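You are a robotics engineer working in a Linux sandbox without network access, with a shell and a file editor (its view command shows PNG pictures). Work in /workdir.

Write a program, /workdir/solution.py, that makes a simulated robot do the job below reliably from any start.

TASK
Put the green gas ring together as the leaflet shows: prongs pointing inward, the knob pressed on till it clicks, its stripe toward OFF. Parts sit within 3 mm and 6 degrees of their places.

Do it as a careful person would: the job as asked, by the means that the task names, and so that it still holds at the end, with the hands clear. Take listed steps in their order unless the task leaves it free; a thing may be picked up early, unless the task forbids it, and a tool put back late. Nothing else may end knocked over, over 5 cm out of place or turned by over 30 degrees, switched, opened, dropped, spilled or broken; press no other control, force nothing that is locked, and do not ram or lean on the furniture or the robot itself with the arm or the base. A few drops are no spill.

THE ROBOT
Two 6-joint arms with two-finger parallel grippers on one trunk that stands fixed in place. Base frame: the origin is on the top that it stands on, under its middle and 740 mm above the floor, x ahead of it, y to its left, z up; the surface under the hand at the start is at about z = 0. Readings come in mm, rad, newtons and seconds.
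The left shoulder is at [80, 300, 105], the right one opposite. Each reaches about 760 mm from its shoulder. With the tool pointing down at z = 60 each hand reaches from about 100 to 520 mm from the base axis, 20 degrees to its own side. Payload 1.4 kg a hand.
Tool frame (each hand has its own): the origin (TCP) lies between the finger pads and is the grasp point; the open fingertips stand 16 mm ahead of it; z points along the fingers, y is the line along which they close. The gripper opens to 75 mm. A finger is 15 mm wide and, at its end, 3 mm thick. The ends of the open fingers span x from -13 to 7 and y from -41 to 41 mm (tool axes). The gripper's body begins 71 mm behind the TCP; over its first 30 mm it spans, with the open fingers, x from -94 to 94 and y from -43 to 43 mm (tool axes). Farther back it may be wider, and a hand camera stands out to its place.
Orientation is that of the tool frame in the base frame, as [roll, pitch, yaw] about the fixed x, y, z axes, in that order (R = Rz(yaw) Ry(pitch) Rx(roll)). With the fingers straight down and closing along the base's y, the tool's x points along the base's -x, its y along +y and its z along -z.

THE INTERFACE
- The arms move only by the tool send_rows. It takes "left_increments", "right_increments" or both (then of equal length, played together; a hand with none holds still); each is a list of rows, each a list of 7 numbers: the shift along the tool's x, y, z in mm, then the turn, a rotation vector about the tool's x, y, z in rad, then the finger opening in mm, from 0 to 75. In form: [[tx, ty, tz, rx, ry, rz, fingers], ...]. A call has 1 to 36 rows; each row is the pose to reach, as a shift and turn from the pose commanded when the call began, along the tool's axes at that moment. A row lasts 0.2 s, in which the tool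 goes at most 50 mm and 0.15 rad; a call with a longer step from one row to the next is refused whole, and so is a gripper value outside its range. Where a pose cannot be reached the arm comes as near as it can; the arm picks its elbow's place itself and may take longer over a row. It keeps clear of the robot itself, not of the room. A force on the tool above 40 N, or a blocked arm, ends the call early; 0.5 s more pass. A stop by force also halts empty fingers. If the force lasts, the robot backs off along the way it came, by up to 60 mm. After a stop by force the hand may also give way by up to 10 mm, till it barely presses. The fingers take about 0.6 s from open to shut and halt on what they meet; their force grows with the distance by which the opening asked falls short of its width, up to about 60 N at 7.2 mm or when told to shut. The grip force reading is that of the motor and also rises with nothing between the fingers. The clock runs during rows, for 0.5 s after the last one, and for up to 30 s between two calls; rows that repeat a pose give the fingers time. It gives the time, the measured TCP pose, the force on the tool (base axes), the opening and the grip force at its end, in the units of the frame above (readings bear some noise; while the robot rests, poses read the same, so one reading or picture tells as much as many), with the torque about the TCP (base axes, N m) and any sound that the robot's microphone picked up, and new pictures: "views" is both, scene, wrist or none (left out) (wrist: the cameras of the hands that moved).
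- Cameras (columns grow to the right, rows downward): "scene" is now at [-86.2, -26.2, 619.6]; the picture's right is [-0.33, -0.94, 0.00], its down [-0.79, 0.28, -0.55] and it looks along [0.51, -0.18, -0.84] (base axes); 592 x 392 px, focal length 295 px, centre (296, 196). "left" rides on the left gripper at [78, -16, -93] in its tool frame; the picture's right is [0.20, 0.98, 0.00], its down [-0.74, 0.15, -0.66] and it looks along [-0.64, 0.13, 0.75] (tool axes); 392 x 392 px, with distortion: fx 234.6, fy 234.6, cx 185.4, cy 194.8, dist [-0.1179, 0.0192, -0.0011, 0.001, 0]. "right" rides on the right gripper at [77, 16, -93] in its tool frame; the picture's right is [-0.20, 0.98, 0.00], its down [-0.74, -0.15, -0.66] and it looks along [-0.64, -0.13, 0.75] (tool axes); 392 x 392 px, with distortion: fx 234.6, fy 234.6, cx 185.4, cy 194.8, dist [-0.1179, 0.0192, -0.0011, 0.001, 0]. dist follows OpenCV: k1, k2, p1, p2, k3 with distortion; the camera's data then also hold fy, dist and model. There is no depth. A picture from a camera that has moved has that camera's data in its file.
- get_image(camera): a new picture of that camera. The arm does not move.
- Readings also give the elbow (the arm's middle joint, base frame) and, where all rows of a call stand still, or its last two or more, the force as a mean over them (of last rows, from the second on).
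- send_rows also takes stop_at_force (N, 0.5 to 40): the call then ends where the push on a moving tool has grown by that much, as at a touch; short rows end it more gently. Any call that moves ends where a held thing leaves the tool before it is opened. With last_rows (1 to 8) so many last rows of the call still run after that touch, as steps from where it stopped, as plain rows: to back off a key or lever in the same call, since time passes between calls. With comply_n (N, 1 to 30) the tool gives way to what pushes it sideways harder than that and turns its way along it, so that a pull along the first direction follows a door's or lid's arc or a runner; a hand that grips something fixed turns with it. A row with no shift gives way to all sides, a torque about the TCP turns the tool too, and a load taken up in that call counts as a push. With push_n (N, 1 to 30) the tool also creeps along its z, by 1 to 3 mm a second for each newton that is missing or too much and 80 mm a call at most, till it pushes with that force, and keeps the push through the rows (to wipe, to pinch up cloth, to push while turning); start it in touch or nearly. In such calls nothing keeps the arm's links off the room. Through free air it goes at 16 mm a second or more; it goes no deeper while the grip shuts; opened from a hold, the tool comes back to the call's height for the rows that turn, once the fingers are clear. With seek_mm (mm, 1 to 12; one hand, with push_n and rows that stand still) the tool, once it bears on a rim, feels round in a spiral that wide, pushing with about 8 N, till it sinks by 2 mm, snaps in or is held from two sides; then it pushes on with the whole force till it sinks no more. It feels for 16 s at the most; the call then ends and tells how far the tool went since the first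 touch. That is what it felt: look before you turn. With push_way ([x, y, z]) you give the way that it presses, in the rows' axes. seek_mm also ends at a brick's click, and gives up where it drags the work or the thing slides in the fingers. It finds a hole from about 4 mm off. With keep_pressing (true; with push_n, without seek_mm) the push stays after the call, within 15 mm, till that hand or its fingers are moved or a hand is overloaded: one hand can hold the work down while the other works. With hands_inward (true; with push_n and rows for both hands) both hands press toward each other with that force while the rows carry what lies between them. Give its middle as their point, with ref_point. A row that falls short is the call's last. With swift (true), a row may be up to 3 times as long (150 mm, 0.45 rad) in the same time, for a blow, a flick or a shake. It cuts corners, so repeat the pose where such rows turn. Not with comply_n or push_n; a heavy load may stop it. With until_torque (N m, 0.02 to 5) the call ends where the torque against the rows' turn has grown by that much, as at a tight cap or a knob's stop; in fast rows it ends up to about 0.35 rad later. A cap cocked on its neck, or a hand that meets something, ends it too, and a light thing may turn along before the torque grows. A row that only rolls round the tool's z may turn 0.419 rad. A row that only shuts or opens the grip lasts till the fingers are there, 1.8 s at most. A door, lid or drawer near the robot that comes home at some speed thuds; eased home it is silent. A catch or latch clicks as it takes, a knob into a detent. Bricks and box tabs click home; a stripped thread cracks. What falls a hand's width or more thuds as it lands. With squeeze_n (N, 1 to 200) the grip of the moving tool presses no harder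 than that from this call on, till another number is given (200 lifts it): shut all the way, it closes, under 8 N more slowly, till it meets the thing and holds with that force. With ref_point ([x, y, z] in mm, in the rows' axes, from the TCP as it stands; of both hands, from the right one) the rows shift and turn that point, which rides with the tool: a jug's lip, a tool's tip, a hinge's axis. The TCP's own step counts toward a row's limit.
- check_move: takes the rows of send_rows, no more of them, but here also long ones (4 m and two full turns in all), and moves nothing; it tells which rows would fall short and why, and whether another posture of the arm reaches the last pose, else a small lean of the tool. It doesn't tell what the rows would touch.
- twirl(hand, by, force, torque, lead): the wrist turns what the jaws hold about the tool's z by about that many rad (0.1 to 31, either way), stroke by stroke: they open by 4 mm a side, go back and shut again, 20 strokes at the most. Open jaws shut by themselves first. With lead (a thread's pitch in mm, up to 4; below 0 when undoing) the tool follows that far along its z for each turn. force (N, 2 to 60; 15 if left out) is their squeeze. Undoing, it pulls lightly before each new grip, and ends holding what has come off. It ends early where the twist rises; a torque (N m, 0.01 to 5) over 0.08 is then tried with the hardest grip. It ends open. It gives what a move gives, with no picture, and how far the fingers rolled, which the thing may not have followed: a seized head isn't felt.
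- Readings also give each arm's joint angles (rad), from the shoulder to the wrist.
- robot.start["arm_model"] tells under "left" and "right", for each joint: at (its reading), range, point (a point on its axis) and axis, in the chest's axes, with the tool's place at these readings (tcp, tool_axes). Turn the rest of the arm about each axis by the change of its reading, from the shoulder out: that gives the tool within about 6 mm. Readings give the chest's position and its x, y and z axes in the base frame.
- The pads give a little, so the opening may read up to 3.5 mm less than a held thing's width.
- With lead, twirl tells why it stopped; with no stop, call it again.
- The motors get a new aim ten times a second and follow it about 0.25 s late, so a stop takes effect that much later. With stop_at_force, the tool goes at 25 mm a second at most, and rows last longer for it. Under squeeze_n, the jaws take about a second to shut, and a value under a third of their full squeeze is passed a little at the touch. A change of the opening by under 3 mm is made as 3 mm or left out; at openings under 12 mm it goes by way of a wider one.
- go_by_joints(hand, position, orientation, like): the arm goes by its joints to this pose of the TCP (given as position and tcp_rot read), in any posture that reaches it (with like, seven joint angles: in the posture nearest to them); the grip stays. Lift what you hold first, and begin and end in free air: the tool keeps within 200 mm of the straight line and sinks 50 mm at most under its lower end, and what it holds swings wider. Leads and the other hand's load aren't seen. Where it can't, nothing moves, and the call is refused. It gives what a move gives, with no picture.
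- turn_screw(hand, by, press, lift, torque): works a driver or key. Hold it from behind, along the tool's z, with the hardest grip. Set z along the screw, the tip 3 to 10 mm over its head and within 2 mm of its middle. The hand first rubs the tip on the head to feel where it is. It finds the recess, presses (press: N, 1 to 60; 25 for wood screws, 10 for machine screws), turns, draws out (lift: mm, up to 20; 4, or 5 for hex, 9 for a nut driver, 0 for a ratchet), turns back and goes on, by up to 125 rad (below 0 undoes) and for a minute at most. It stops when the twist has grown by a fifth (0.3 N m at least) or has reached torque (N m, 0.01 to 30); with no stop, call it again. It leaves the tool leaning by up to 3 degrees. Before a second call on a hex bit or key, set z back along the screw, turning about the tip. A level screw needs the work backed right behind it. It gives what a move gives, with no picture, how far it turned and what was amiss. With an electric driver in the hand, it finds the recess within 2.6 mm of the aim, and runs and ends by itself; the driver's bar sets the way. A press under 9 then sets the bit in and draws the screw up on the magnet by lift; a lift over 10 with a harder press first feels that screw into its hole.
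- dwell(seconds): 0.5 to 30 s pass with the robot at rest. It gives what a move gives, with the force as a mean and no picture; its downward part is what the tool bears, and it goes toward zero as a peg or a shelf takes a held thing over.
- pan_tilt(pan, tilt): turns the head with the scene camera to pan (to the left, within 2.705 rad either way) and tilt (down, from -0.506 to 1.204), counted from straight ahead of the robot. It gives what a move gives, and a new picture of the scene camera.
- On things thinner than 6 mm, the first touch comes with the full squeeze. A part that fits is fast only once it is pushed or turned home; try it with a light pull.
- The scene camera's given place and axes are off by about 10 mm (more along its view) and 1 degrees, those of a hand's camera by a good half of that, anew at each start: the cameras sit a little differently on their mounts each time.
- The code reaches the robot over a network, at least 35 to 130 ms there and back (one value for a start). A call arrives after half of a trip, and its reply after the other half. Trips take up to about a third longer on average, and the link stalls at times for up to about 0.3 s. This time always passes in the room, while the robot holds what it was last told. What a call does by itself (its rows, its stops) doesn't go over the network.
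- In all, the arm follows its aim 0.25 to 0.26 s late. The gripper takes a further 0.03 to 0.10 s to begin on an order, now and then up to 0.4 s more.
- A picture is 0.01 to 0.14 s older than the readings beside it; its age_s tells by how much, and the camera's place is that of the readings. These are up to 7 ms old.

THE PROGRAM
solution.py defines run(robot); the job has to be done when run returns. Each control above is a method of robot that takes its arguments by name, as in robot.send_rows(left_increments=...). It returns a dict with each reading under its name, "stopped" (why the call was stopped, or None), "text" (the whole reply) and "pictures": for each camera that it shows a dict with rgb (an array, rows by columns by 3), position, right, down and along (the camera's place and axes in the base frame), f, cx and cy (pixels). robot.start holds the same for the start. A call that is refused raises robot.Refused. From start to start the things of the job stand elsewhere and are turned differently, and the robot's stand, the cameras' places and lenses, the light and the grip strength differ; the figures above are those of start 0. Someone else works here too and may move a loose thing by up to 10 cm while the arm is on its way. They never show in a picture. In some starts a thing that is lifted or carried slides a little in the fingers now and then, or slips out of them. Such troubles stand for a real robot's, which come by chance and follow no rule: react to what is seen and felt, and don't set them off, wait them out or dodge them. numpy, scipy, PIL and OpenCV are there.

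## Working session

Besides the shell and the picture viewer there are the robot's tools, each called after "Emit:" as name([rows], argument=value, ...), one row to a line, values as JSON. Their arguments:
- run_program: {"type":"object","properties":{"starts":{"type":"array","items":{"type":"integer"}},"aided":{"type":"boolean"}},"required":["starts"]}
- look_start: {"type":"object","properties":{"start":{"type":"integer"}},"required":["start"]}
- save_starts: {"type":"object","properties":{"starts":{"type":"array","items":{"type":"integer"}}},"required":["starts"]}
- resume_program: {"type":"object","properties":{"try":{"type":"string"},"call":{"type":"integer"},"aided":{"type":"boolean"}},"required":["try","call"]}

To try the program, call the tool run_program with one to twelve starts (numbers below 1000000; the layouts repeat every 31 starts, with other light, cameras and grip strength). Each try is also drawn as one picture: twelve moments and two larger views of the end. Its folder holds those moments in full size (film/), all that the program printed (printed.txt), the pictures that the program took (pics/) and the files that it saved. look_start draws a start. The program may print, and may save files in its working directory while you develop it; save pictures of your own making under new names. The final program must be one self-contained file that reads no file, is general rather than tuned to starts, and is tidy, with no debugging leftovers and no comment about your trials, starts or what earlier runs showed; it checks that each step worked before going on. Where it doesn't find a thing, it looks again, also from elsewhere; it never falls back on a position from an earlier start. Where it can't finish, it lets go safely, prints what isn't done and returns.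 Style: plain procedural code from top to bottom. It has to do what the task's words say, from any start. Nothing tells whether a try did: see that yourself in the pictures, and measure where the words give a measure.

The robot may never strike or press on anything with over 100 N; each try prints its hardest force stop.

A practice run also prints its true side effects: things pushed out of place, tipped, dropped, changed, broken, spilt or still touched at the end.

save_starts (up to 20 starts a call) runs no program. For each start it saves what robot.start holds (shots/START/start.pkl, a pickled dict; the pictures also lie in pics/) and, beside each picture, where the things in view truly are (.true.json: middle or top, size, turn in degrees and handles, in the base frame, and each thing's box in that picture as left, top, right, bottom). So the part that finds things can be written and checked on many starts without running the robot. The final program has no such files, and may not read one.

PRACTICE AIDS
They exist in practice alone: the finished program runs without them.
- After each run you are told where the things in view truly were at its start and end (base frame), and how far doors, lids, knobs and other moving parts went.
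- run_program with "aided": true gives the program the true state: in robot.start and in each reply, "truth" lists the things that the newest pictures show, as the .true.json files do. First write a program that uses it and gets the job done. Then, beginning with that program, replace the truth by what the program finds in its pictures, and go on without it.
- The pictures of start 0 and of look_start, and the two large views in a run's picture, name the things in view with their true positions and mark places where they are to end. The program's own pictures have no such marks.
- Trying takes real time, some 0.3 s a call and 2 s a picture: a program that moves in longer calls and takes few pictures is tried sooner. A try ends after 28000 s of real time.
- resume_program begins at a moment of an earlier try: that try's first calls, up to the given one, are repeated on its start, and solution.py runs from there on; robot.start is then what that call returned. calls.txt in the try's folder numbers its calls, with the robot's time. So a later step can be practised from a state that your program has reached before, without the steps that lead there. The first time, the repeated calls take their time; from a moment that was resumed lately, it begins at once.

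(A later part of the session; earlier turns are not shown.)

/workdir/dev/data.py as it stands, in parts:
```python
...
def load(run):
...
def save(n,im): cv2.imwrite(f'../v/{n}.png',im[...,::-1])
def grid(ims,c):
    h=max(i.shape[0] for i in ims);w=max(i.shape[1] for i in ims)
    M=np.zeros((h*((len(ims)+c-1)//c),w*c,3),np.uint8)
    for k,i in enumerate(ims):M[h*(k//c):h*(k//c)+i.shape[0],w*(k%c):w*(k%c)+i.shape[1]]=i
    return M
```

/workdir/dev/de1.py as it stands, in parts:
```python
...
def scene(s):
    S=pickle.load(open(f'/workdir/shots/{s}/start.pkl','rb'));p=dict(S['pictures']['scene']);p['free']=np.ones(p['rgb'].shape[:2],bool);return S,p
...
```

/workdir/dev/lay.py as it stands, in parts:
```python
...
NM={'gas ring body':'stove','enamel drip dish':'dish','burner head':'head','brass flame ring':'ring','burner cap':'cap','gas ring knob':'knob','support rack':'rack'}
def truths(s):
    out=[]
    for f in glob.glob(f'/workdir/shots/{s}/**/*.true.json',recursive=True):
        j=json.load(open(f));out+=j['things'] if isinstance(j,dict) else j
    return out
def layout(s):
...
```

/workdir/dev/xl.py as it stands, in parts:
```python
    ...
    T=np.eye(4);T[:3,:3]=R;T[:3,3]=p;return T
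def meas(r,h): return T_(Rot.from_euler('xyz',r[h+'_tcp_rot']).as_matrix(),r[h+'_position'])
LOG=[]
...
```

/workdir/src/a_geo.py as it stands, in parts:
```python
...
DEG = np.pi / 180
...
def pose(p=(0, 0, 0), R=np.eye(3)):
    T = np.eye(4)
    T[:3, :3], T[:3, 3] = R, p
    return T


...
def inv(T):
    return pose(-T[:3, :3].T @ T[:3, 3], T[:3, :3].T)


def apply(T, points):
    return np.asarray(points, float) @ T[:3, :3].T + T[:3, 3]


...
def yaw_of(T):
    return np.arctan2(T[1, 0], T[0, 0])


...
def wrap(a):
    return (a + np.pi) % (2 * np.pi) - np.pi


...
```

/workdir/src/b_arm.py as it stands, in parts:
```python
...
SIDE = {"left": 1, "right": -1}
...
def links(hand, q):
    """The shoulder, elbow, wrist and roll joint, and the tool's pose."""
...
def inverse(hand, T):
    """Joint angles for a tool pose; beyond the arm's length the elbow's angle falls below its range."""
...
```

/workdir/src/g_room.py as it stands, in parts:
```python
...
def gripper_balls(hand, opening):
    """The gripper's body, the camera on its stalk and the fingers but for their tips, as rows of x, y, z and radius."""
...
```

```bash
cd /workdir; cat dev/hook.py dev/t2.py dev/build.py dev/sum.sh dev/de1.py dev/lay.py dev/sv.py dev/ed.py
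```

```text
import pickle,time,copy
np.set_printoptions(precision=2, suppress=True, linewidth=200)
SHAPES={};LOG=[];SHOTS=[];TXT=open('trace.txt','w')
def trace(*a):
    def f(x):
        if isinstance(x,np.ndarray) and x.shape==(6,):return str(x/[1,1,1,DEG,DEG,DEG])
        if isinstance(x,list) and x and isinstance(x[0],str):return ' | '.join(l for l in x if not l.startswith(('left_','right_','chest','head pan','time_s','truth')) and 'picture' not in l)[:400]
        if isinstance(x,(float,np.floating)):return '%.2f'%x
        return str(x)
    if a[0]=='SETBACK':LOG.append(copy.deepcopy(dict(why=str(a[1]),things=things,obstacles=obstacles,belief=belief,now={k:v for k,v in now.items() if k!='robot'})))
    print('%.0f #%d'%(now['reading']['time_s'],len(SHOTS)-1),*map(f,a),file=TXT,flush=True)
_snap=snap
def snap(hand):
    s=_snap(hand);s['n']=len(SHOTS);h=now['held'].get(hand)
    SHOTS.append(dict(shot={k:v for k,v in s.items()},fits=[],truth=TRUTH[0],tool=tool(hand),held=h and dict(name=h['name'],pose=h['pose']),t=now['reading']['time_s']))
    if h and TRUTH[0]:
        c=apply(tool(hand)@h['pose'],sum(bounds(h['shape']))/2)
        ts=[t for t in TRUTH[0] if h['name'].split()[0] in t['name'].replace('gas ring','')]
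        if ts:
            t=min(ts,key=lambda t:norm(c-t['centre']));trace('   true',apply(inv(tool(hand)),t['centre']).round(1),(t['centre']-c).round(1),t.get('tilt'),reading(hand,'gripper_width'))
    return s
TRUTH=[None]
class Spy:
    def __init__(s,r):s.r=r;s.Refused=r.Refused;s.start=r.start;TRUTH[0]=r.start.get('truth')
    def __getattr__(s,k):
        def f(**kw):
            x=getattr(s.r,k)(**kw)
            if x.get('truth'):TRUTH[0]=x['truth']
            if 'reading' in now and any(w in x['text'] for w in ('sound','heard','click','thud')):trace('SOUND',k,x['text'].split('\n'),[q for q in x if not q.startswith(('left','right'))])
            return x
        return f
_locate=locate
def locate(shot,shape,guess,cov,blockers=(),**k):
    f=_locate(shot,shape,guess,cov,blockers,**k)
    if 'n' in shot:SHOTS[shot['n']]['fits'].append(dict(shape=SHAPES.setdefault((len(shape['edges']),float(shape['edges'][:,:3].sum())),shape),free=np.packbits(shot['free']),guess=guess,cov=cov,blockers=[b.astype(np.float32) for b in blockers],fit=f,C=camera_of(shot) if 'hand' in shot else None))
    trace('   fit',len(shape['edges']),*(('None',) if f is None else (f['share'],f['merit'],int(f['amount']),twist_to(guess,f['pose']))))
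    return f
def dump(): pickle.dump(dict(log=LOG,shots=SHOTS),open('log.pkl','wb'))
_take_aim=take_aim
def take_aim(hand):
    r=now['reading']
    if r.get('stopped') or 'out of reach' in r['text']:trace('STOP',r.get('stopped'),r['text'].split('\n'))
    _take_aim(hand)
_in_reach=in_reach
def in_reach(hand,aims):
    ok=_in_reach(hand,aims)
    if not ok:trace('  no reach',hand,inverse(hand,aims[-1]).round(2).tolist(),len(aims),now['why'][:200])
    return ok
NM={'gas ring body':'stove','enamel drip dish':'dish','burner head':'head','brass flame ring':'ring','burner cap':'cap','gas ring knob':'knob','support rack':'rack'}
def looks_free(p,r):return True
def calibrate(h):
    for w in (20,75):
        set_fingers(h,w);sight_fingers(snap(h))
    seen=[]
    for q in viewpoints(h,apply(where('stove'),[-20,0,60]),210):
        if all(abs(q[5]-p[5])>.6 for p in seen) and travel(h,q):
            seen.append(q)
            try:see_base(snap(h),'stove')
            except Setback as e:trace('SETBACK',e)
            if len(seen)==3:break
    park(h)
def true_look(names):
    got={}
    for pan in (-.7,0,.7):
        r=now['robot'].pan_tilt(pan=pan,tilt=1.0)
        for t in r['truth']:
            n=NM.get(t['name'])
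            if n in names:got[n]=t
            if t['name']=='leaflet':got['leaflet',round(t['centre'][1])]=t
    for n,t in got.items():
        if n in names:
            trace('TRUE',n,t['centre'],t['yaw'],t['tilt'])
            if t['tilt']>10 or t['foot_top_z'][0]>3:raise RuntimeError(f'{n} fell {t}')
            note(n,flat(*t['centre'][:2],(t['yaw']+90)*DEG)@pose([8*(n=='stove'),0,0]))
    return got
def run(robot):
    robot=Spy(robot)
    now.update(robot=robot,reading=robot.start,aim={},opening={h:75. for h in SIDE},held={},sag={h:np.zeros(6) for h in SIDE})
    begin_belief();begin_room();things.clear()
    try:
        for h in SIDE: take_aim(h);travel(h,high_posture(0.))
        got=true_look(NM.values())
        for h in SIDE: park(h)
        got.update(true_look(NM.values()))
        suppose(STOVE,where('stove'),3,1)
        obstacles['leaflet']=box(where('stove')@pose([140,0,0],ry(LEAFLET_LEAN)),[0,-210,-50],[100,210,297])
        for n,t in got.items():
            if n[0]=='leaflet':
                T=flat(*t['centre'][:2],(t['yaw']+90)*DEG)@pose([-96,0,0],ry(LEAFLET_LEAN))
                obstacles['leaflet' if abs(apply(inv(where('stove')),T[:3,3])[1])<250 else 'leaflet2']=box(T,[0,-210,-50],[100,210,297])
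        for k in range(4):note(f'prong {k}',SLOTS[k],'rack')
        for h in SIDE: calibrate(h)
        todo=[f'prong {k}' for k in range(4)]
        for n in ['dish','head','ring','cap']+['prong']*4+['knob']:
            if n=='prong':n,goal=next_prong(todo);todo.remove(n)
            else:goal=free_seats(n)[0]
            for it in range(4):
              try:
                if not now['held']:
                    site,lg=plan(n,goal)
                    leg=approach(n,site,lg);h=leg['hand']
                    before=where(n);see_thing(snap(h),n,6)
                    if norm((where(n)-before)[:3,3])>15:continue
                    trace('LEG',n,h,leg['cost'],round(-np.arcsin(leg['grip']['pose'][2,0])/DEG),leg['grip']['width'],'goal' if site is goal else 'relay')
                    take(n,leg)
                put(h,site)
                if site is goal:break
              except Setback as e:
                trace('SETBACK',e);print(e)
                for h2 in SIDE:
                    if h2 in now['held']:
                        snap(h2)
                        try:feel_held(h2)
                        except Setback:del now['held'][h2];set_fingers(h2,60);slide(h2,20*UP)
                if not now['held']:
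                    for h2 in SIDE:park(h2)
                    true_look(['rack','stove']+[n])
                    if n not in things:raise RuntimeError('lost '+n)
            else:raise RuntimeError('gave up '+n)
        for h in SIDE:park(h)
        for t in now['robot'].pan_tilt(pan=float(np.arctan2(where('stove')[1,3],where('stove')[0,3])),tilt=1.0)['truth']:
            if t['name']=='gas ring body':S=flat(*t['centre'][:2],(t['yaw']+90)*DEG)@pose([8,0,0])
        for t in TRUTH[0]:
            if t['name'] in NM or 'prong' in t['name']:trace('END',t['name'],apply(inv(S),t['centre']).round(1),round(wrap((t['yaw']+90)*DEG-yaw_of(S))/DEG),t['tilt'])
    except (Setback,RuntimeError) as e: print('FAIL',str(e)[:150]);trace('FAIL',e)
    finally: dump()
import sys,glob
s=''.join(open(f).read() for f in sorted(glob.glob('/workdir/src/*.py')))
for f in sys.argv[1:]: s+='\n\n'+open('/workdir/dev/'+f).read()
s=s.rstrip('\n')+'\n'
compile(s,'solution.py','exec');open('/workdir/solution.py','w').write(s);print(len(s.splitlines()),'lines')
#!/bin/bash
# one compact line per event
for d in /workdir/runs/$1_*; do echo "== $(basename $d)"; grep -e LEG -e SLID -e SETBACK -e FAIL -e ' after ' -e heard -e 'STOP' $d/trace.txt | grep -v -e 'it sank' -e ' press ' | python3 -c "
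import sys,re
out=''
for l in sys.stdin:
    w=l.split()
    if w[2]=='LEG':
        k=3+(w[3]=='prong');out+=' | %s%s%s%s%s'%(w[3][:2],w[k+1][0].upper(),w[k+3],'e' if w[k+4] in('62','34.40') else '','~' if w[-1]=='relay' else '')
    elif w[2]=='after':
        v=[float(x) for x in re.search(r'\[(.*)\]',l)[1].split()];out+=' %.0f'%v[2]+(w[1] if v[2]>3.5 or abs(v[0])+abs(v[1])>3 else '')
    elif w[2]=='SLID':
        v=[float(x) for x in re.search(r'\[(.*)\]',l)[1].split()]
        if max(map(abs,v))>2:out+=' S%s(%.0fmm,%.0fd)'%(w[1],sum(x*x for x in v[:3])**.5,sum(x*x for x in v[3:])**.5)
    elif w[2]=='SOUND':out+=' '+re.search(r'heard: (\w+)',l)[1]+w[1]
    else:out+=' <%s %s>'%(w[1],' '.join(w[2:])[:110])
print(out)"; done
from lay import *
def cam(p):return pose(p['position'],np.array([p['right'],p['down'],p['along']]).T)
def scene(s):
    S=pickle.load(open(f'/workdir/shots/{s}/start.pkl','rb'));p=dict(S['pictures']['scene']);p['free']=np.ones(p['rgb'].shape[:2],bool);return S,p
RACK=joined([rack_shape()]+[moved(prong_shape(),T) for T in SLOTS],mix=(1,0,0))
if __name__=='__main__':
  for s in map(int,sys.argv[1:]):
    S,p=scene(s);L=layout(s);C=cam(p);out=[];t0=time.time()
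    c=L['stove'][:3,3];y=yaw_of(L['stove'])
    for n,shape,cen,r,yaws,step in [('stove',BASES['stove'],np.array([300,150,0]),600,np.arange(-60,61,5)*DEG,8),
        ('leaflet',leaflet_shape(),apply(L['stove'],[150,0,0]),200,y+np.arange(-15,16,2.5)*DEG,6),
        ('rack',RACK,c,450,y+np.arange(-48,49,8)*DEG,6)]+[(n,KINDS[n]['shape'],c,500,[0] if n!='knob' else np.arange(0,360,30)*DEG,3) for n in ('dish','head','ring','cap','knob')]:
        B=scan(p,C,shape,cen,r,yaws,step)
        if n not in L:out.append('%s ? %.2f'%(n[:2],B[0][0]));continue
        d=[norm((T-L[n])[:3,3]) for _,T in B]
        good=[b[0] for b,x in zip(B,d) if x<35];bad=[b[0] for b,x in zip(B,d) if x>=35]
        out.append('%s %s/%2d%s'%(n[:2],'%2d'%(100*good[0]) if good else '--',100*bad[0] if bad else 0,' ' if d[0]<35 else '*'))
    print('%2d'%s,'  '.join(out),'%.0fs'%(time.time()-t0),flush=True)
from v0 import *
import json,sys
NM={'gas ring body':'stove','enamel drip dish':'dish','burner head':'head','brass flame ring':'ring','burner cap':'cap','gas ring knob':'knob','support rack':'rack'}
def truths(s):
    out=[]
    for f in glob.glob(f'/workdir/shots/{s}/**/*.true.json',recursive=True):
        j=json.load(open(f));out+=j['things'] if isinstance(j,dict) else j
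    return out
def layout(s):
    L={};tr=truths(s)
    for t in tr:
        if t['name'] in NM: L[NM[t['name']]]=flat(*t['centre'][:2],(t['yaw']+90)*DEG)
    L['stove']=L['stove']@pose([8,0,0])
    if 'rack' not in L:
        P=[t for t in tr if 'prong' in t['name']];c=np.unique([t['centre'] for t in P],axis=0).mean(0)
        L['rack']=flat(*c[:2],(P[0]['yaw']+180)*DEG)@pose([-20,0,0])
    for t in tr:
        if t['name']=='leaflet':
            T=flat(*t['centre'][:2],(t['yaw']+90)*DEG)@pose([-96,0,0])
            if abs(apply(inv(L['stove']),T[:3,3])[1])<250:L['leaflet']=T
    return L
if __name__=='__main__':
  def looks_free(p,r):return True
  import v0;v0.looks_free=looks_free
  for s in map(int,sys.argv[1:]):
    L=layout(s);begin_belief();begin_room();things.clear();t0=time.time()
    for n,T in L.items():
        if n!='leaflet':note(n,T)
    obstacles['leaflet']=box(L.get('leaflet',L['stove']@pose([140,0,0]))@pose(R=ry(LEAFLET_LEAN)),[0,-210,-50],[100,210,297])
    for k in range(4):note(f'prong {k}',SLOTS[k],'rack')
    txt=[];todo=[f'prong {k}' for k in range(4)]
    for n in ['dish','head','ring','cap']+['prong']*4+['knob']:
        if n=='prong':n,goal=next_prong(todo);todo.remove(n)
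        else:goal=free_seats(n)[0]
        if n not in things:continue
        t=''
        for it in range(4):
            site,lg=plan(n,goal)
            if not lg:t+='FAIL';note(n,goal['pose'],'stove');break
            g=lg[0]['grip'];t+='%s%+d%s(%.0f)'%(lg[0]['hand'][0],-np.arcsin(g['pose'][2,0])/DEG,'' if g['opening']==kind_of(n)['grips'][0]['opening'] else '*',lg[0]['cost']-5);note(n,site['pose'],site['on'])
            if site is goal:break
            t+='>'
        txt.append(n[0]+':'+t)
    print(s,' '.join(txt),'%.0fs'%(time.time()-t0),flush=True)
from v0 import *
import sys
L=pickle.load(open(f'/workdir/runs/{sys.argv[1]}/log.pkl','rb'))['shots']
ids=[int(a) for a in sys.argv[2:] if a.lstrip('-').isdigit()];raw='raw' in sys.argv
sc=2 if len(ids)<=6 else 1.5 if len(ids)<=9 else 1
ims=[]
for i in ids:
    x=L[i];s=dict(x['shot']);s['rgb']=(255*(s['rgb']/255)**.75).astype(np.uint8)
    im=draw(s,[] if raw else [(f['shape'],f['fit']['pose'] if f['fit'] else f['guess'],f['blockers'],f.get('free')) for f in x['fits']],sc,(20,0,372,290) if 'hand' in s else None)
    cv2.putText(im,str(i),(5,20),0,.7,(255,255,0),2);ims.append(im)
save('a',grid(ims,{1:1,2:2,4:2}.get(len(ids),3 if len(ids)<=9 else 5)))
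def rep(p,*pairs):
    p='/workdir/'+p;s=open(p).read()
    for a,b in pairs:
        assert a in s,(p,a);s=s.replace(a,b)
    open(p,'w').write(s)
def cut(p,a,b,new):
    p='/workdir/'+p;s=open(p).read();i=s.index(a);j=s.index(b,i) if b else len(s)
    open(p,'w').write(s[:i]+new+s[j:])
```

```bash
cd /workdir; cat dev/v0.py; ls shots runs | tr '\n' ' '; ls shots/0 shots/0/pics 2>/dev/null; cat tab.py | head -30
```

```text
import pickle,time,glob
for f in sorted(glob.glob('/workdir/src/*.py')): exec(compile(open(f).read(),f,'exec'))
from data import load,save,grid,ortho
np.set_printoptions(precision=2, suppress=True, linewidth=200)
def draw(shot,items,sc=3,box=None):
    im=cv2.resize(shot['rgb'],None,fx=sc,fy=sc,interpolation=cv2.INTER_CUBIC)
    for it in items:
        shape,T=it[:2]
        if len(it)>3 and it[3] is not None:shot=dict(shot,free=np.unpackbits(it[3])[:shot['free'].size].reshape(shot['free'].shape)>0)
        e=visible_edges(shot,shape,T,it[2] if len(it)>2 else ())
        if not len(e['points']):continue
        uv=project(shot,apply(T,e['points']))
        for (u,v),s in zip(uv,e['sign']):
            cv2.circle(im,(int(round((u+.5)*sc-.5)),int(round((v+.5)*sc-.5))),1 if sc>2 else 0,(255,0,0) if s else (0,255,0),-1)
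    if box is not None: im=im[max(0,int(box[1]*sc)):int(box[3]*sc),max(0,int(box[0]*sc)):int(box[2]*sc)]
    return np.ascontiguousarray(im)
def ba(build,P,free,obs,reaches=(3,3,2,2,1.5,1.5),pw=0.05,verbose=True):
    """obs: dicts with shot,T,guess,prior,blockers(optional),group(optional: shared object pose given C cam pose)"""
    P={k:v+(np.random.rand()*.01 if k in free else 0) for k,v in P.items()}
    for reach in reaches:
        M=build(P);dM=[]
        for k in free:
            for e in (1e-4,-1e-4):
                M2=build({**P,k:P[k]+e})
                if M2['edges'].shape==M['edges'].shape:break
            dM.append((M2['edges'][:,:3]-M['edges'][:,:3])/e)
        dM=np.stack(dM,-1);n=len(free)
        Z=[]
        for o in obs:
            e=visible_edges(o['shot'],M,o['T'],o.get('blockers',()))
            if len(e['index'])<10:continue
            off,clear,J=match_edges(o['shot'],M,e,o['T'],reach)
            Jp=(J[:,:3,None]*dM[e['index']]).sum(1)
            Z.append([o,off,clear*e['weight'],J,Jp,np.zeros(6),e['weight'].sum()])
        dp=np.zeros(n)
        for it in range(4):
            H=np.eye(n)*pw;g=np.zeros(n);tmp=[];sh=[]
            for z in Z:
                o,off,c,J,Jp,st,am=z
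                miss=off-J@st-Jp@dp;w=c/(1+(miss/(.4*reach))**2)**2
                A=np.linalg.inv((J.T*w)@J+o['prior']);B=(J.T*w)@Jp;b=(J.T*w)@off+o['prior']@twist_to(o['T'],o['guess'])
                H+=(Jp.T*w)@Jp-B.T@A@B;g+=(Jp.T*w)@off-B.T@A@b;tmp.append((A,B,b))
                o['share']=(c*np.exp(-.5*(miss/.7)**2)).sum()/am;sh.append(o['share'])
                o['info']=(J.T*w)@J
            dp=np.linalg.solve(H,g)
            for z,(A,B,b) in zip(Z,tmp):z[5]=A@(b-B@dp)
        for z in Z:z[0]['T']=nudge(z[0]['T'],z[5])
        for k,d in zip(free,dp):P[k]+=d
        if verbose:print(reach,'share %.3f'%np.mean(sh),'max step %.2f'%abs(dp).max())
    sd=np.sqrt(np.diag(np.linalg.inv(H)))
    print(', '.join(f'{k}={P[k]:.2f}({s:.2f})' for k,s in zip(free,sd)))
    return P
def scatter(x,y,c=None,title='',W=520,H=400):
    x,y=np.asarray(x,float),np.asarray(y,float);im=np.full((H,W,3),255,np.uint8)
    c=np.zeros(len(x)) if c is None else np.asarray(c,float)
    col=cv2.applyColorMap((255*(c-c.min())/(np.ptp(c)+1e-9)).astype(np.uint8)[:,None],cv2.COLORMAP_JET)[:,0,::-1]
    X=lambda v:int(50+(W-60)*(v-x.min())/(np.ptp(x)+1e-9));Y=lambda v:int(H-25-(H-50)*(v-y.min())/(np.ptp(y)+1e-9))
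    for k in np.linspace(0,1,6):
        u,v=x.min()+k*np.ptp(x),y.min()+k*np.ptp(y)
        cv2.line(im,(X(u),25),(X(u),H-25),(225,)*3);cv2.line(im,(50,Y(v)),(W-10,Y(v)),(225,)*3)
        cv2.putText(im,'%.3g'%u,(X(u)-25,H-8),0,.4,(0,0,0));cv2.putText(im,'%.3g'%v,(2,Y(v)),0,.4,(0,0,0))
    for a,b,k in zip(x,y,col):cv2.circle(im,(X(a),Y(b)),2,tuple(map(int,k)),-1)
    cv2.putText(im,title+' c %.3g..%.3g'%(c.min(),c.max()),(50,15),0,.5,(0,0,0));return im

def state(run,k=0):
    S=pickle.load(open(f'/workdir/runs/{run}/log.pkl','rb'))['log'][k]
    for n in ('things','obstacles','belief','now'):globals()[n].clear();globals()[n].update(S[n])
    print(S['why'])
runs: 002_start1 004_start4 005_start35 006_start12 006_start21 006_start22 006_start4 007_start12 007_start21 008_start21 009_start21 010_start10 010_start13 011_start13 012_start13 013_start13 014_start13 015_start13 016_start13 016_start19 017_start13 017_start19 018_start0 018_start13 018_start17 018_start18 018_start26 018_start3  shots: 0 1 10 11 12 13 14 15 16 17 18 19 2 20 21 22 23 24 25 26 27 28 29 3 30 31 32 33 4 5 6 7 8 9 shots/0:
pics
start.pkl

shots/0/pics:
000_left.json
000_left.png
000_left.true.json
000_right.json
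000_right.png
000_right.true.json
000_scene.json
000_scene.png
000_scene.true.json
import json,pickle,numpy as np
for s in range(34):
    T={}
    for c in ['scene','left','right']:
        for t in json.load(open(f'shots/{s}/pics/000_{c}.true.json'))['things']:
            T[(t['name'],tuple(t['centre']))]=t
    d=pickle.load(open(f'shots/{s}/start.pkl','rb'))
    print('==',s,d['left_position'],d['right_position'],d['text'].split('\n')[-1], d['pictures']['scene']['position'],d['pictures']['scene']['f'],d['pictures']['left']['f'])
    o=[]
    for k,t in sorted(T.items()):
        if any(w in t['name'] for w in ['gas','burner','flame','dish','prong','rack','leaflet']):
            o.append(f"{t['name'].split()[-1]} {[int(x) for x in t['centre']]} {int(t['yaw'])} {[int(x) for x in t['size']]}")
    print('   '+'; '.join(o))
```

View /workdir/start0/pics/000_scene.png

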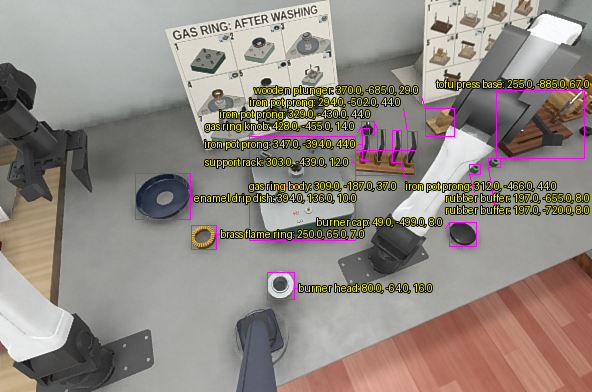

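```bash
cd /workdir/dev; cat data.py | head -40; cat > m2.py <<'E'
from de1 import *
ims=[]
for s in map(int,sys.argv[1:]):
    S,p=scene(s);im=p['rgb'].copy();cv2.putText(im,str(s),(5,20),0,.7,(255,255,0),2);ims.append(im)
save('a',grid(ims,3))
E
python3 m2.py 1 2 3 5 8 11 17 18 26 27 29 30
```

```text
from xl import *
import glob
def load(run):
    L=pickle.load(open(f'../runs/{run}/log.pkl','rb'));out=[]
    tr={}
    for l in L:
        t=l['r'].get('truth')
        if t:
            for x in (t['things'] if isinstance(t,dict) else t): tr.setdefault(x['name'],x)
    for l in L:
        if 'last' in l:
            for h,p in l['r']['pictures'].items():
                T=T_(np.c_[p['right'],p['down'],p['along']],p['position'])
                U,_,V=np.linalg.svd(T[:3,:3]);T[:3,:3]=U@V
                out.append(dict(h=h,p=p,T=T,r=l['last'],run=run,truth=tr,tag=l['tag']))
    return out
def proj(p,X):
    x=X[...,0]/X[...,2];y=X[...,1]/X[...,2]
    if 'dist' in p:
        k1,k2,p1,p2,_=p['dist'];r=np.minimum(x*x+y*y,3);k=1+k1*r+k2*r*r
        x,y=x*k+2*p1*x*y+p2*(r+2*x*x),y*k+p1*(r+2*y*y)+2*p2*x*y
    return np.stack([p['f']*x+p['cx'],p['f']*y+p['cy']],-1)
def ap(T,X): return X@T[:3,:3].T+T[:3,3]
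def ortho(p,Tco,x0,x1,y0,y1,z,s):
    X,Y=np.meshgrid(np.arange(x0,x1,1/s),np.arange(y1,y0,-1/s))
    uv=proj(p,ap(Tco,np.stack([X,Y,X*0+z],-1))).astype(np.float32)
    return cv2.remap(p['rgb'],uv[...,0],uv[...,1],cv2.INTER_CUBIC)
def save(n,im): cv2.imwrite(f'../v/{n}.png',im[...,::-1])
def grid(ims,c):
    h=max(i.shape[0] for i in ims);w=max(i.shape[1] for i in ims)
    M=np.zeros((h*((len(ims)+c-1)//c),w*c,3),np.uint8)
    for k,i in enumerate(ims):M[h*(k//c):h*(k//c)+i.shape[0],w*(k%c):w*(k%c)+i.shape[1]]=i
    return M
```

View /workdir/v/a.png

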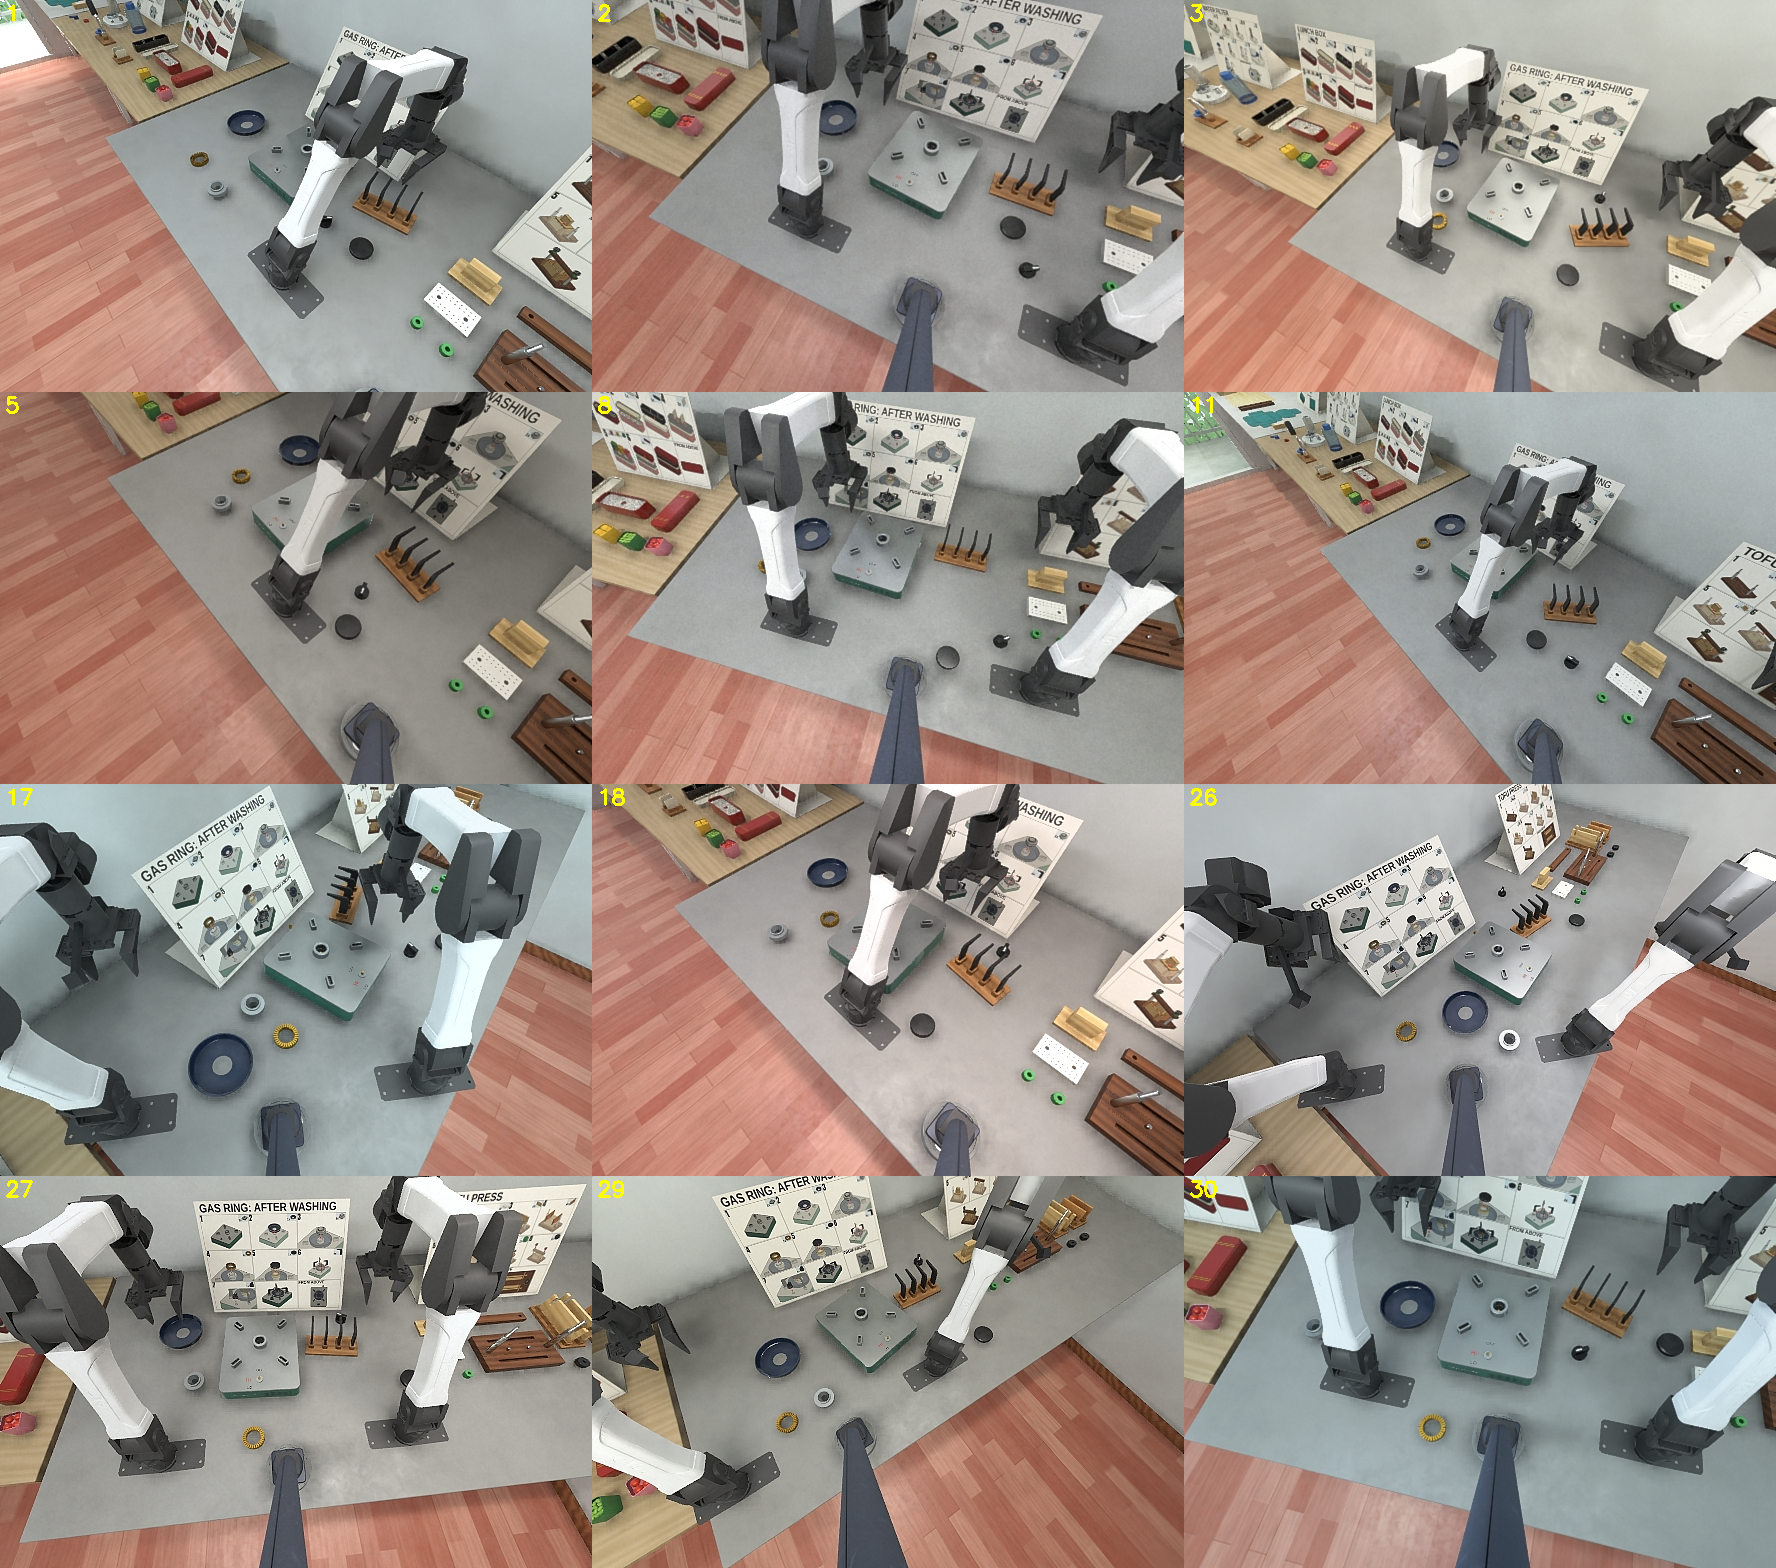

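```bash
cd /workdir/dev; export OMP_NUM_THREADS=1 OPENBLAS_NUM_THREADS=1; cat > q1.py <<'E'
from lay import *
np.set_printoptions(precision=0,suppress=True)
for s in range(31):
    S=pickle.load(open(f'/workdir/shots/{s}/start.pkl','rb'));L=layout(s);o=''
    for h in SIDE:
        T=pose(S[h+'_position'],Rotation.from_euler('xyz',S[h+'_tcp_rot']).as_matrix());q=inverse(h,T)
        o+=' %s'%q.round(1).tolist()
    St=inv(L['stove'])
    o+=' st %s %.0f'%(L['stove'][:2,3],yaw_of(L['stove'])/DEG)
    print(s,o,' '.join('%s%s'%(n[:2],apply(St,T[:3,3])[:2].astype(int).tolist()) for n,T in L.items() if n!='stove').replace(', ',','))
q0=np.array([0,.438,1.325,1.412,1.57,0]);q1=np.array([0,-.6,1.97,1.5,1.57,0])
for q in np.linspace(q0,q1,6):
    l,T=links('left',q);B=gripper_balls('left',75);P=apply(T,B[:,:3]);print(T[:3,3],(P[:,0]+B[:,3]).max(),l[1],l[2])
E
python3 q1.py | sed 's/, /,/g'
```

```text
0  [0.0,0.4,1.3,1.4,1.6,0.0] [-1.1,0.4,1.4,1.3,1.6,-1.1] st [ 317. -188.] -6 di[42,330] he[-248,98] ri[-93,244] ca[-233,-337] kn[138,-254] ra[12,-251]
1  [0.0,0.4,1.3,1.4,1.6,0.0] [0.0,0.5,1.3,1.4,1.6,0.0] st [335. 528.] 1 di[-14,291] he[-256,86] ri[-229,238] ca[-99,-295] kn[-107,-183] ra[33,-263]
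2  [0.0,0.4,1.3,1.4,1.6,0.0] [0.0,0.5,1.3,1.4,1.6,0.0] st [345. 103.] -7 di[-3,306] he[-166,223] ca[-67,-254] kn[-144,-314] ra[36,-245] le[184,-13]
3  [0.0,0.4,1.3,1.4,1.6,0.0] [0.0,0.5,1.3,1.4,1.6,0.0] st [339. 109.] -6 di[40,325] he[-117,200] ri[-197,169] ca[-153,-224] kn[136,-234] ra[4,-265] le[172,-16]
4  [0.0,0.4,1.3,1.4,1.6,0.0] [0.0,0.5,1.3,1.4,1.6,0.0] st [352.  19.] 0 di[28,199] he[-208,182] ri[35,333] ca[-349,-142] kn[-237,-140] ra[-78,-240] le[158,-49]
5  [0.0,0.4,1.3,1.4,1.6,0.0] [0.0,0.5,1.3,1.4,1.6,0.0] st [282. 442.] -3 di[132,250] he[-179,195] ri[-74,266] ca[-144,-280] kn[-59,-235] ra[65,-258] le[232,-56]
6  [0.0,0.4,1.3,1.4,1.6,0.0] [0.0,0.5,1.3,1.4,1.6,0.0] st [320. -95.] 0 di[6,205] he[-222,114] ri[-119,294] ca[23,-231] kn[-2,-358] ra[-89,-233] le[197,42]
7  [0.0,0.4,1.3,1.4,1.6,0.0] [0.0,0.5,1.3,1.4,1.6,0.0] st [274. -84.] -12 di[6,283] he[-187,258] ri[-278,196] ca[26,-232] kn[112,-377] ra[116,-203] le[205,40]
8  [0.0,0.4,1.3,1.4,1.6,0.0] [0.0,0.5,1.3,1.4,1.6,0.0] st [347. 148.] -4 di[-12,244] he[-174,198] ri[-161,311] ca[-252,-259] kn[-166,-379] ra[63,-232] le[154,48]
9  [0.0,0.4,1.3,1.4,1.6,0.0] [0.0,0.5,1.3,1.4,1.6,0.0] st [319. 393.] -4 di[-82,208] he[-274,68] ri[43,330] ca[-15,-377] kn[-122,-284] ra[28,-210]
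10  [0.0,0.4,1.3,1.4,1.6,0.0] [0.0,0.5,1.3,1.4,1.6,0.0] st [264. 111.] -2 di[56,198] he[-120,315] ri[-67,208] ca[159,-163] kn[-128,-205] ra[20,-259] le[220,19]
11  [0.0,0.4,1.3,1.4,1.6,0.0] [0.0,0.5,1.3,1.4,1.6,0.0] st [352. 441.] 5 di[36,279] he[-215,172] ri[-107,283] ca[-171,-272] kn[-165,-379] ra[-23,-300]
12  [0.0,0.4,1.3,1.4,1.6,0.0] [0.0,0.5,1.3,1.4,1.6,0.0] st [293.  -4.] -2 di[125,294] he[-46,228] ri[-219,120] ca[-32,-167] kn[-123,-214] ra[71,-227] le[204,-23]
13  [0.0,0.4,1.3,1.4,1.6,0.0] [0.0,0.5,1.3,1.4,1.6,0.0] st [345. 112.] 6 di[59,214] he[-78,234] ri[-185,336] ca[-239,-139] kn[-152,-322] ra[-20,-233] le[171,-44]
14  [0.0,0.4,1.3,1.4,1.6,0.0] [0.0,0.5,1.3,1.4,1.6,0.0] st [318. 397.] -1 di[-8,206] he[-218,126] ri[-64,352] ca[-216,-247] kn[-113,-153] ra[78,-215]
15  [0.0,0.4,1.3,1.4,1.6,0.0] [0.0,0.5,1.3,1.4,1.6,0.0] st [330. 421.] -7 di[27,263] he[-230,136] ri[-139,264] ca[-206,-293] kn[103,-152] ra[-47,-247]
16  [0.0,0.4,1.3,1.4,1.6,0.0] [0.0,0.5,1.3,1.4,1.6,0.0] st [308. 387.] 1 di[22,305] he[-194,198] ri[-112,162] ca[99,-360] kn[207,-179] ra[-82,-228]
17  [0.0,0.1,1.7,1.4,1.6,0.0] [0.0,0.5,1.3,1.4,1.6,0.0] st [ 366. -132.] 48 di[29,333] he[58,191] ri[-43,205] ca[-242,-256] kn[-175,-174] ra[53,-238] le[160,-13]
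18  [0.0,0.4,1.3,1.4,1.6,0.0] [0.0,0.5,1.3,1.4,1.6,0.0] st [268. 394.] 4 di[84,338] he[-182,255] ri[-51,190] ca[-151,-210] kn[154,-251] ra[44,-240] le[213,-28]
19  [0.0,0.4,1.3,1.4,1.6,0.0] [0.0,0.5,1.3,1.4,1.6,0.0] st [320. 405.] 0 di[-12,271] he[-198,46] ri[-237,251] ca[75,-359] kn[-140,-163] ra[-41,-208] le[190,-101]
20  [0.0,0.4,1.3,1.4,1.6,0.0] [0.0,0.4,1.3,1.4,1.6,0.0] st [284. 165.] 0 di[83,210] he[-143,255] ri[-293,47] ca[-211,-257] kn[71,-172] ra[-34,-200] le[177,18]
21  [0.0,0.4,1.3,1.4,1.6,0.0] [0.0,0.5,1.3,1.4,1.6,0.0] st [320.   5.] 0 di[25,225] he[-198,118] ri[-33,395] ca[-161,-247] kn[-208,-75] ra[-13,-225] le[172,-69]
22  [0.0,0.4,1.3,1.4,1.6,0.0] [0.0,0.5,1.3,1.4,1.6,0.0] st [337. -12.] -1 di[19,240] he[-208,99] ri[-153,262] ca[-80,-277] kn[-224,-93] ra[15,-202] le[151,126]
23  [0.0,0.4,1.3,1.4,1.6,0.0] [0.0,0.5,1.3,1.4,1.6,0.0] st [346. 108.] 6 di[31,243] he[-199,42] ri[-199,351] ca[-180,-180] kn[-168,-259] ra[-29,-224] le[169,-19]
24  [0.0,0.4,1.3,1.4,1.6,0.0] [0.0,0.5,1.3,1.4,1.6,0.0] st [272. 256.] -2 di[36,264] he[-158,282] ri[-287,145] ca[-137,-283] kn[101,-216] ra[-4,-257] le[180,29]
25  [0.0,0.4,1.3,1.4,1.6,0.0] [0.0,0.5,1.3,1.4,1.6,-0.0] st [273. 370.] 4 di[54,225] he[-210,114] ri[-274,256] ca[-262,-237] kn[-91,-216] ra[57,-265] le[178,-27]
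26  [0.0,-0.4,1.9,1.1,1.6,0.0] [-1.1,0.4,1.4,1.4,1.6,-1.1] st [ 361. -151.] 45 di[-24,204] he[-171,205] ri[74,343] ca[-140,-333] kn[173,-309] ra[-10,-221] le[188,100]
27  [0.0,0.4,1.3,1.4,1.6,0.0] [0.0,0.5,1.3,1.4,1.6,0.0] st [329.  50.] -3 di[94,254] he[-90,182] ri[-248,18] ca[-109,-411] kn[119,-248] ra[17,-205] le[168,-46]
28  [0.0,0.4,1.3,1.4,1.6,0.0] [0.0,0.5,1.3,1.4,1.6,0.0] st [309. 188.] 3 di[78,221] he[-128,292] ri[-261,256] ca[-134,-239] kn[-69,177] ra[-4,-222] le[190,28]
29  [0.0,0.4,1.3,1.4,1.6,0.0] [-1.1,0.4,1.4,1.4,1.6,-1.1] st [ 298. -187.] 13 di[92,257] he[-106,239] ri[-83,352] ca[-292,-243] kn[65,-339] ra[-31,-224]
30  [0.0,0.4,1.3,1.4,1.6,0.0] [0.0,0.5,1.3,1.4,1.6,0.0] st [270.  55.] 0 di[-2,218] he[-112,400] ri[-272,79] ca[27,-391] kn[-37,-195] ra[81,-225] le[178,93]
[392. 300. 118.] 489.2445290963276 [192. 300. 344.] [444. 300. 356.]
[353. 300. 153.] 445.1058789082916 [140. 300. 362.] [391. 300. 394.]
[310. 300. 177.] 397.57504058258246 [ 86. 300. 369.] [333. 300. 420.]
[266. 300. 191.] 348.02799725558634 [ 31. 300. 365.] [274. 300. 435.]
[222. 300. 194.] 298.799632029038 [-21. 300. 349.] [215. 300. 438.]
[181. 300. 187.] 252.14560418849146 [-69. 300. 323.] [159. 300. 431.]
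```

```bash
cd /workdir/dev; export OMP_NUM_THREADS=1 OPENBLAS_NUM_THREADS=1; cat > q2.py <<'E'
from lay import *
R={'dish':66,'head':27,'ring':27,'cap':28,'knob':17,'rack':77,'stove':103}
for s in range(31):
    L=layout(s);St=inv(L['stove']);ys=[(apply(St,T[:3,3])[1],R[n]) for n,T in L.items() if n in R]
    lo=min(y-r for y,r in ys);hi=max(y+r for y,r in ys);o=[];seen=set()
    best={}
    for t in truths(s):
        if t['name'] in NM or 'prong' in t['name']:continue
        c=apply(St,t['centre']);top=t['foot_top_z'][1]
        if t['name']=='leaflet':
            if abs(c[1])>250 and round(c[1]) not in seen and abs(c[1])<1100:seen.add(round(c[1]));o.append('LE[%d,%d]%d'%(c[0]-96,c[1]-np.sign(c[1])*210,wrap((t['yaw']+90)*DEG-yaw_of(L['stove']))/DEG))
            continue
        if top<40:continue
        r=max(t['size'][:2])/2;k=('R' if c[1]<0 else 'L')+('t' if top>65 else 'l');d=(lo-c[1]-r) if c[1]<0 else c[1]-r-hi
        if k not in best or d<best[k][0]:best[k]=(int(d),int(top))
    print(s,int(lo),int(hi),' '.join(o),' '.join('%s%s'%kv for kv in sorted(best.items())).replace(', ',','))
E
python3 q2.py
```

```text
0 -365 396  Rl(74,58) Rt(224,134)
1 -340 357 LE[125,-507]0 Rt(467,70)
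2 -331 372 LE[210,-445]6 Rl(100,58)
3 -342 391  Rl(97,58)
4 -317 360  Rl(138,58)
5 -335 316 LE[228,-500]2 Rt(281,134)
6 -375 321  Ll(317,42) Rl(66,58)
7 -394 349  Ll(242,42) Rl(27,58)
8 -396 338  Rl(36,58)
9 -405 357 LE[200,-449]4 Rt(165,134)
10 -336 342  Rl(107,58)
11 -396 345 LE[56,-531]-4 Rt(207,134)
12 -304 360  Rl(124,58)
13 -339 363  Rl(108,58)
14 -292 379 LE[166,-467]0 Rt(280,134)
15 -324 329 LE[227,-461]6 Rt(275,134)
16 -388 371 LE[153,-466]0 Rt(172,134)
17 -315 399  Rl(121,58)
18 -317 404 LE[156,-487]-4 Rt(248,134)
19 -387 337 LE[153,-480]0 Rt(193,134)
20 -285 282 LE[139,-490]0 Rl(166,58)
21 -302 422  Rl(139,58)
22 -305 306  Rl(118,58)
23 -301 378  Rl(142,58)
24 -334 330 LE[174,-471]2 Rl(106,58) Rt(248,134)
25 -342 291 LE[100,-510]-4 Rl(115,58) Rt(245,134)
26 -361 370  
27 -439 320  Rl(43,58)
28 -299 319  Rl(128,58)
29 -356 379  Rl(96,58) Rt(204,134)
30 -419 427 LE[153,-480]0 Rl(22,58)
```

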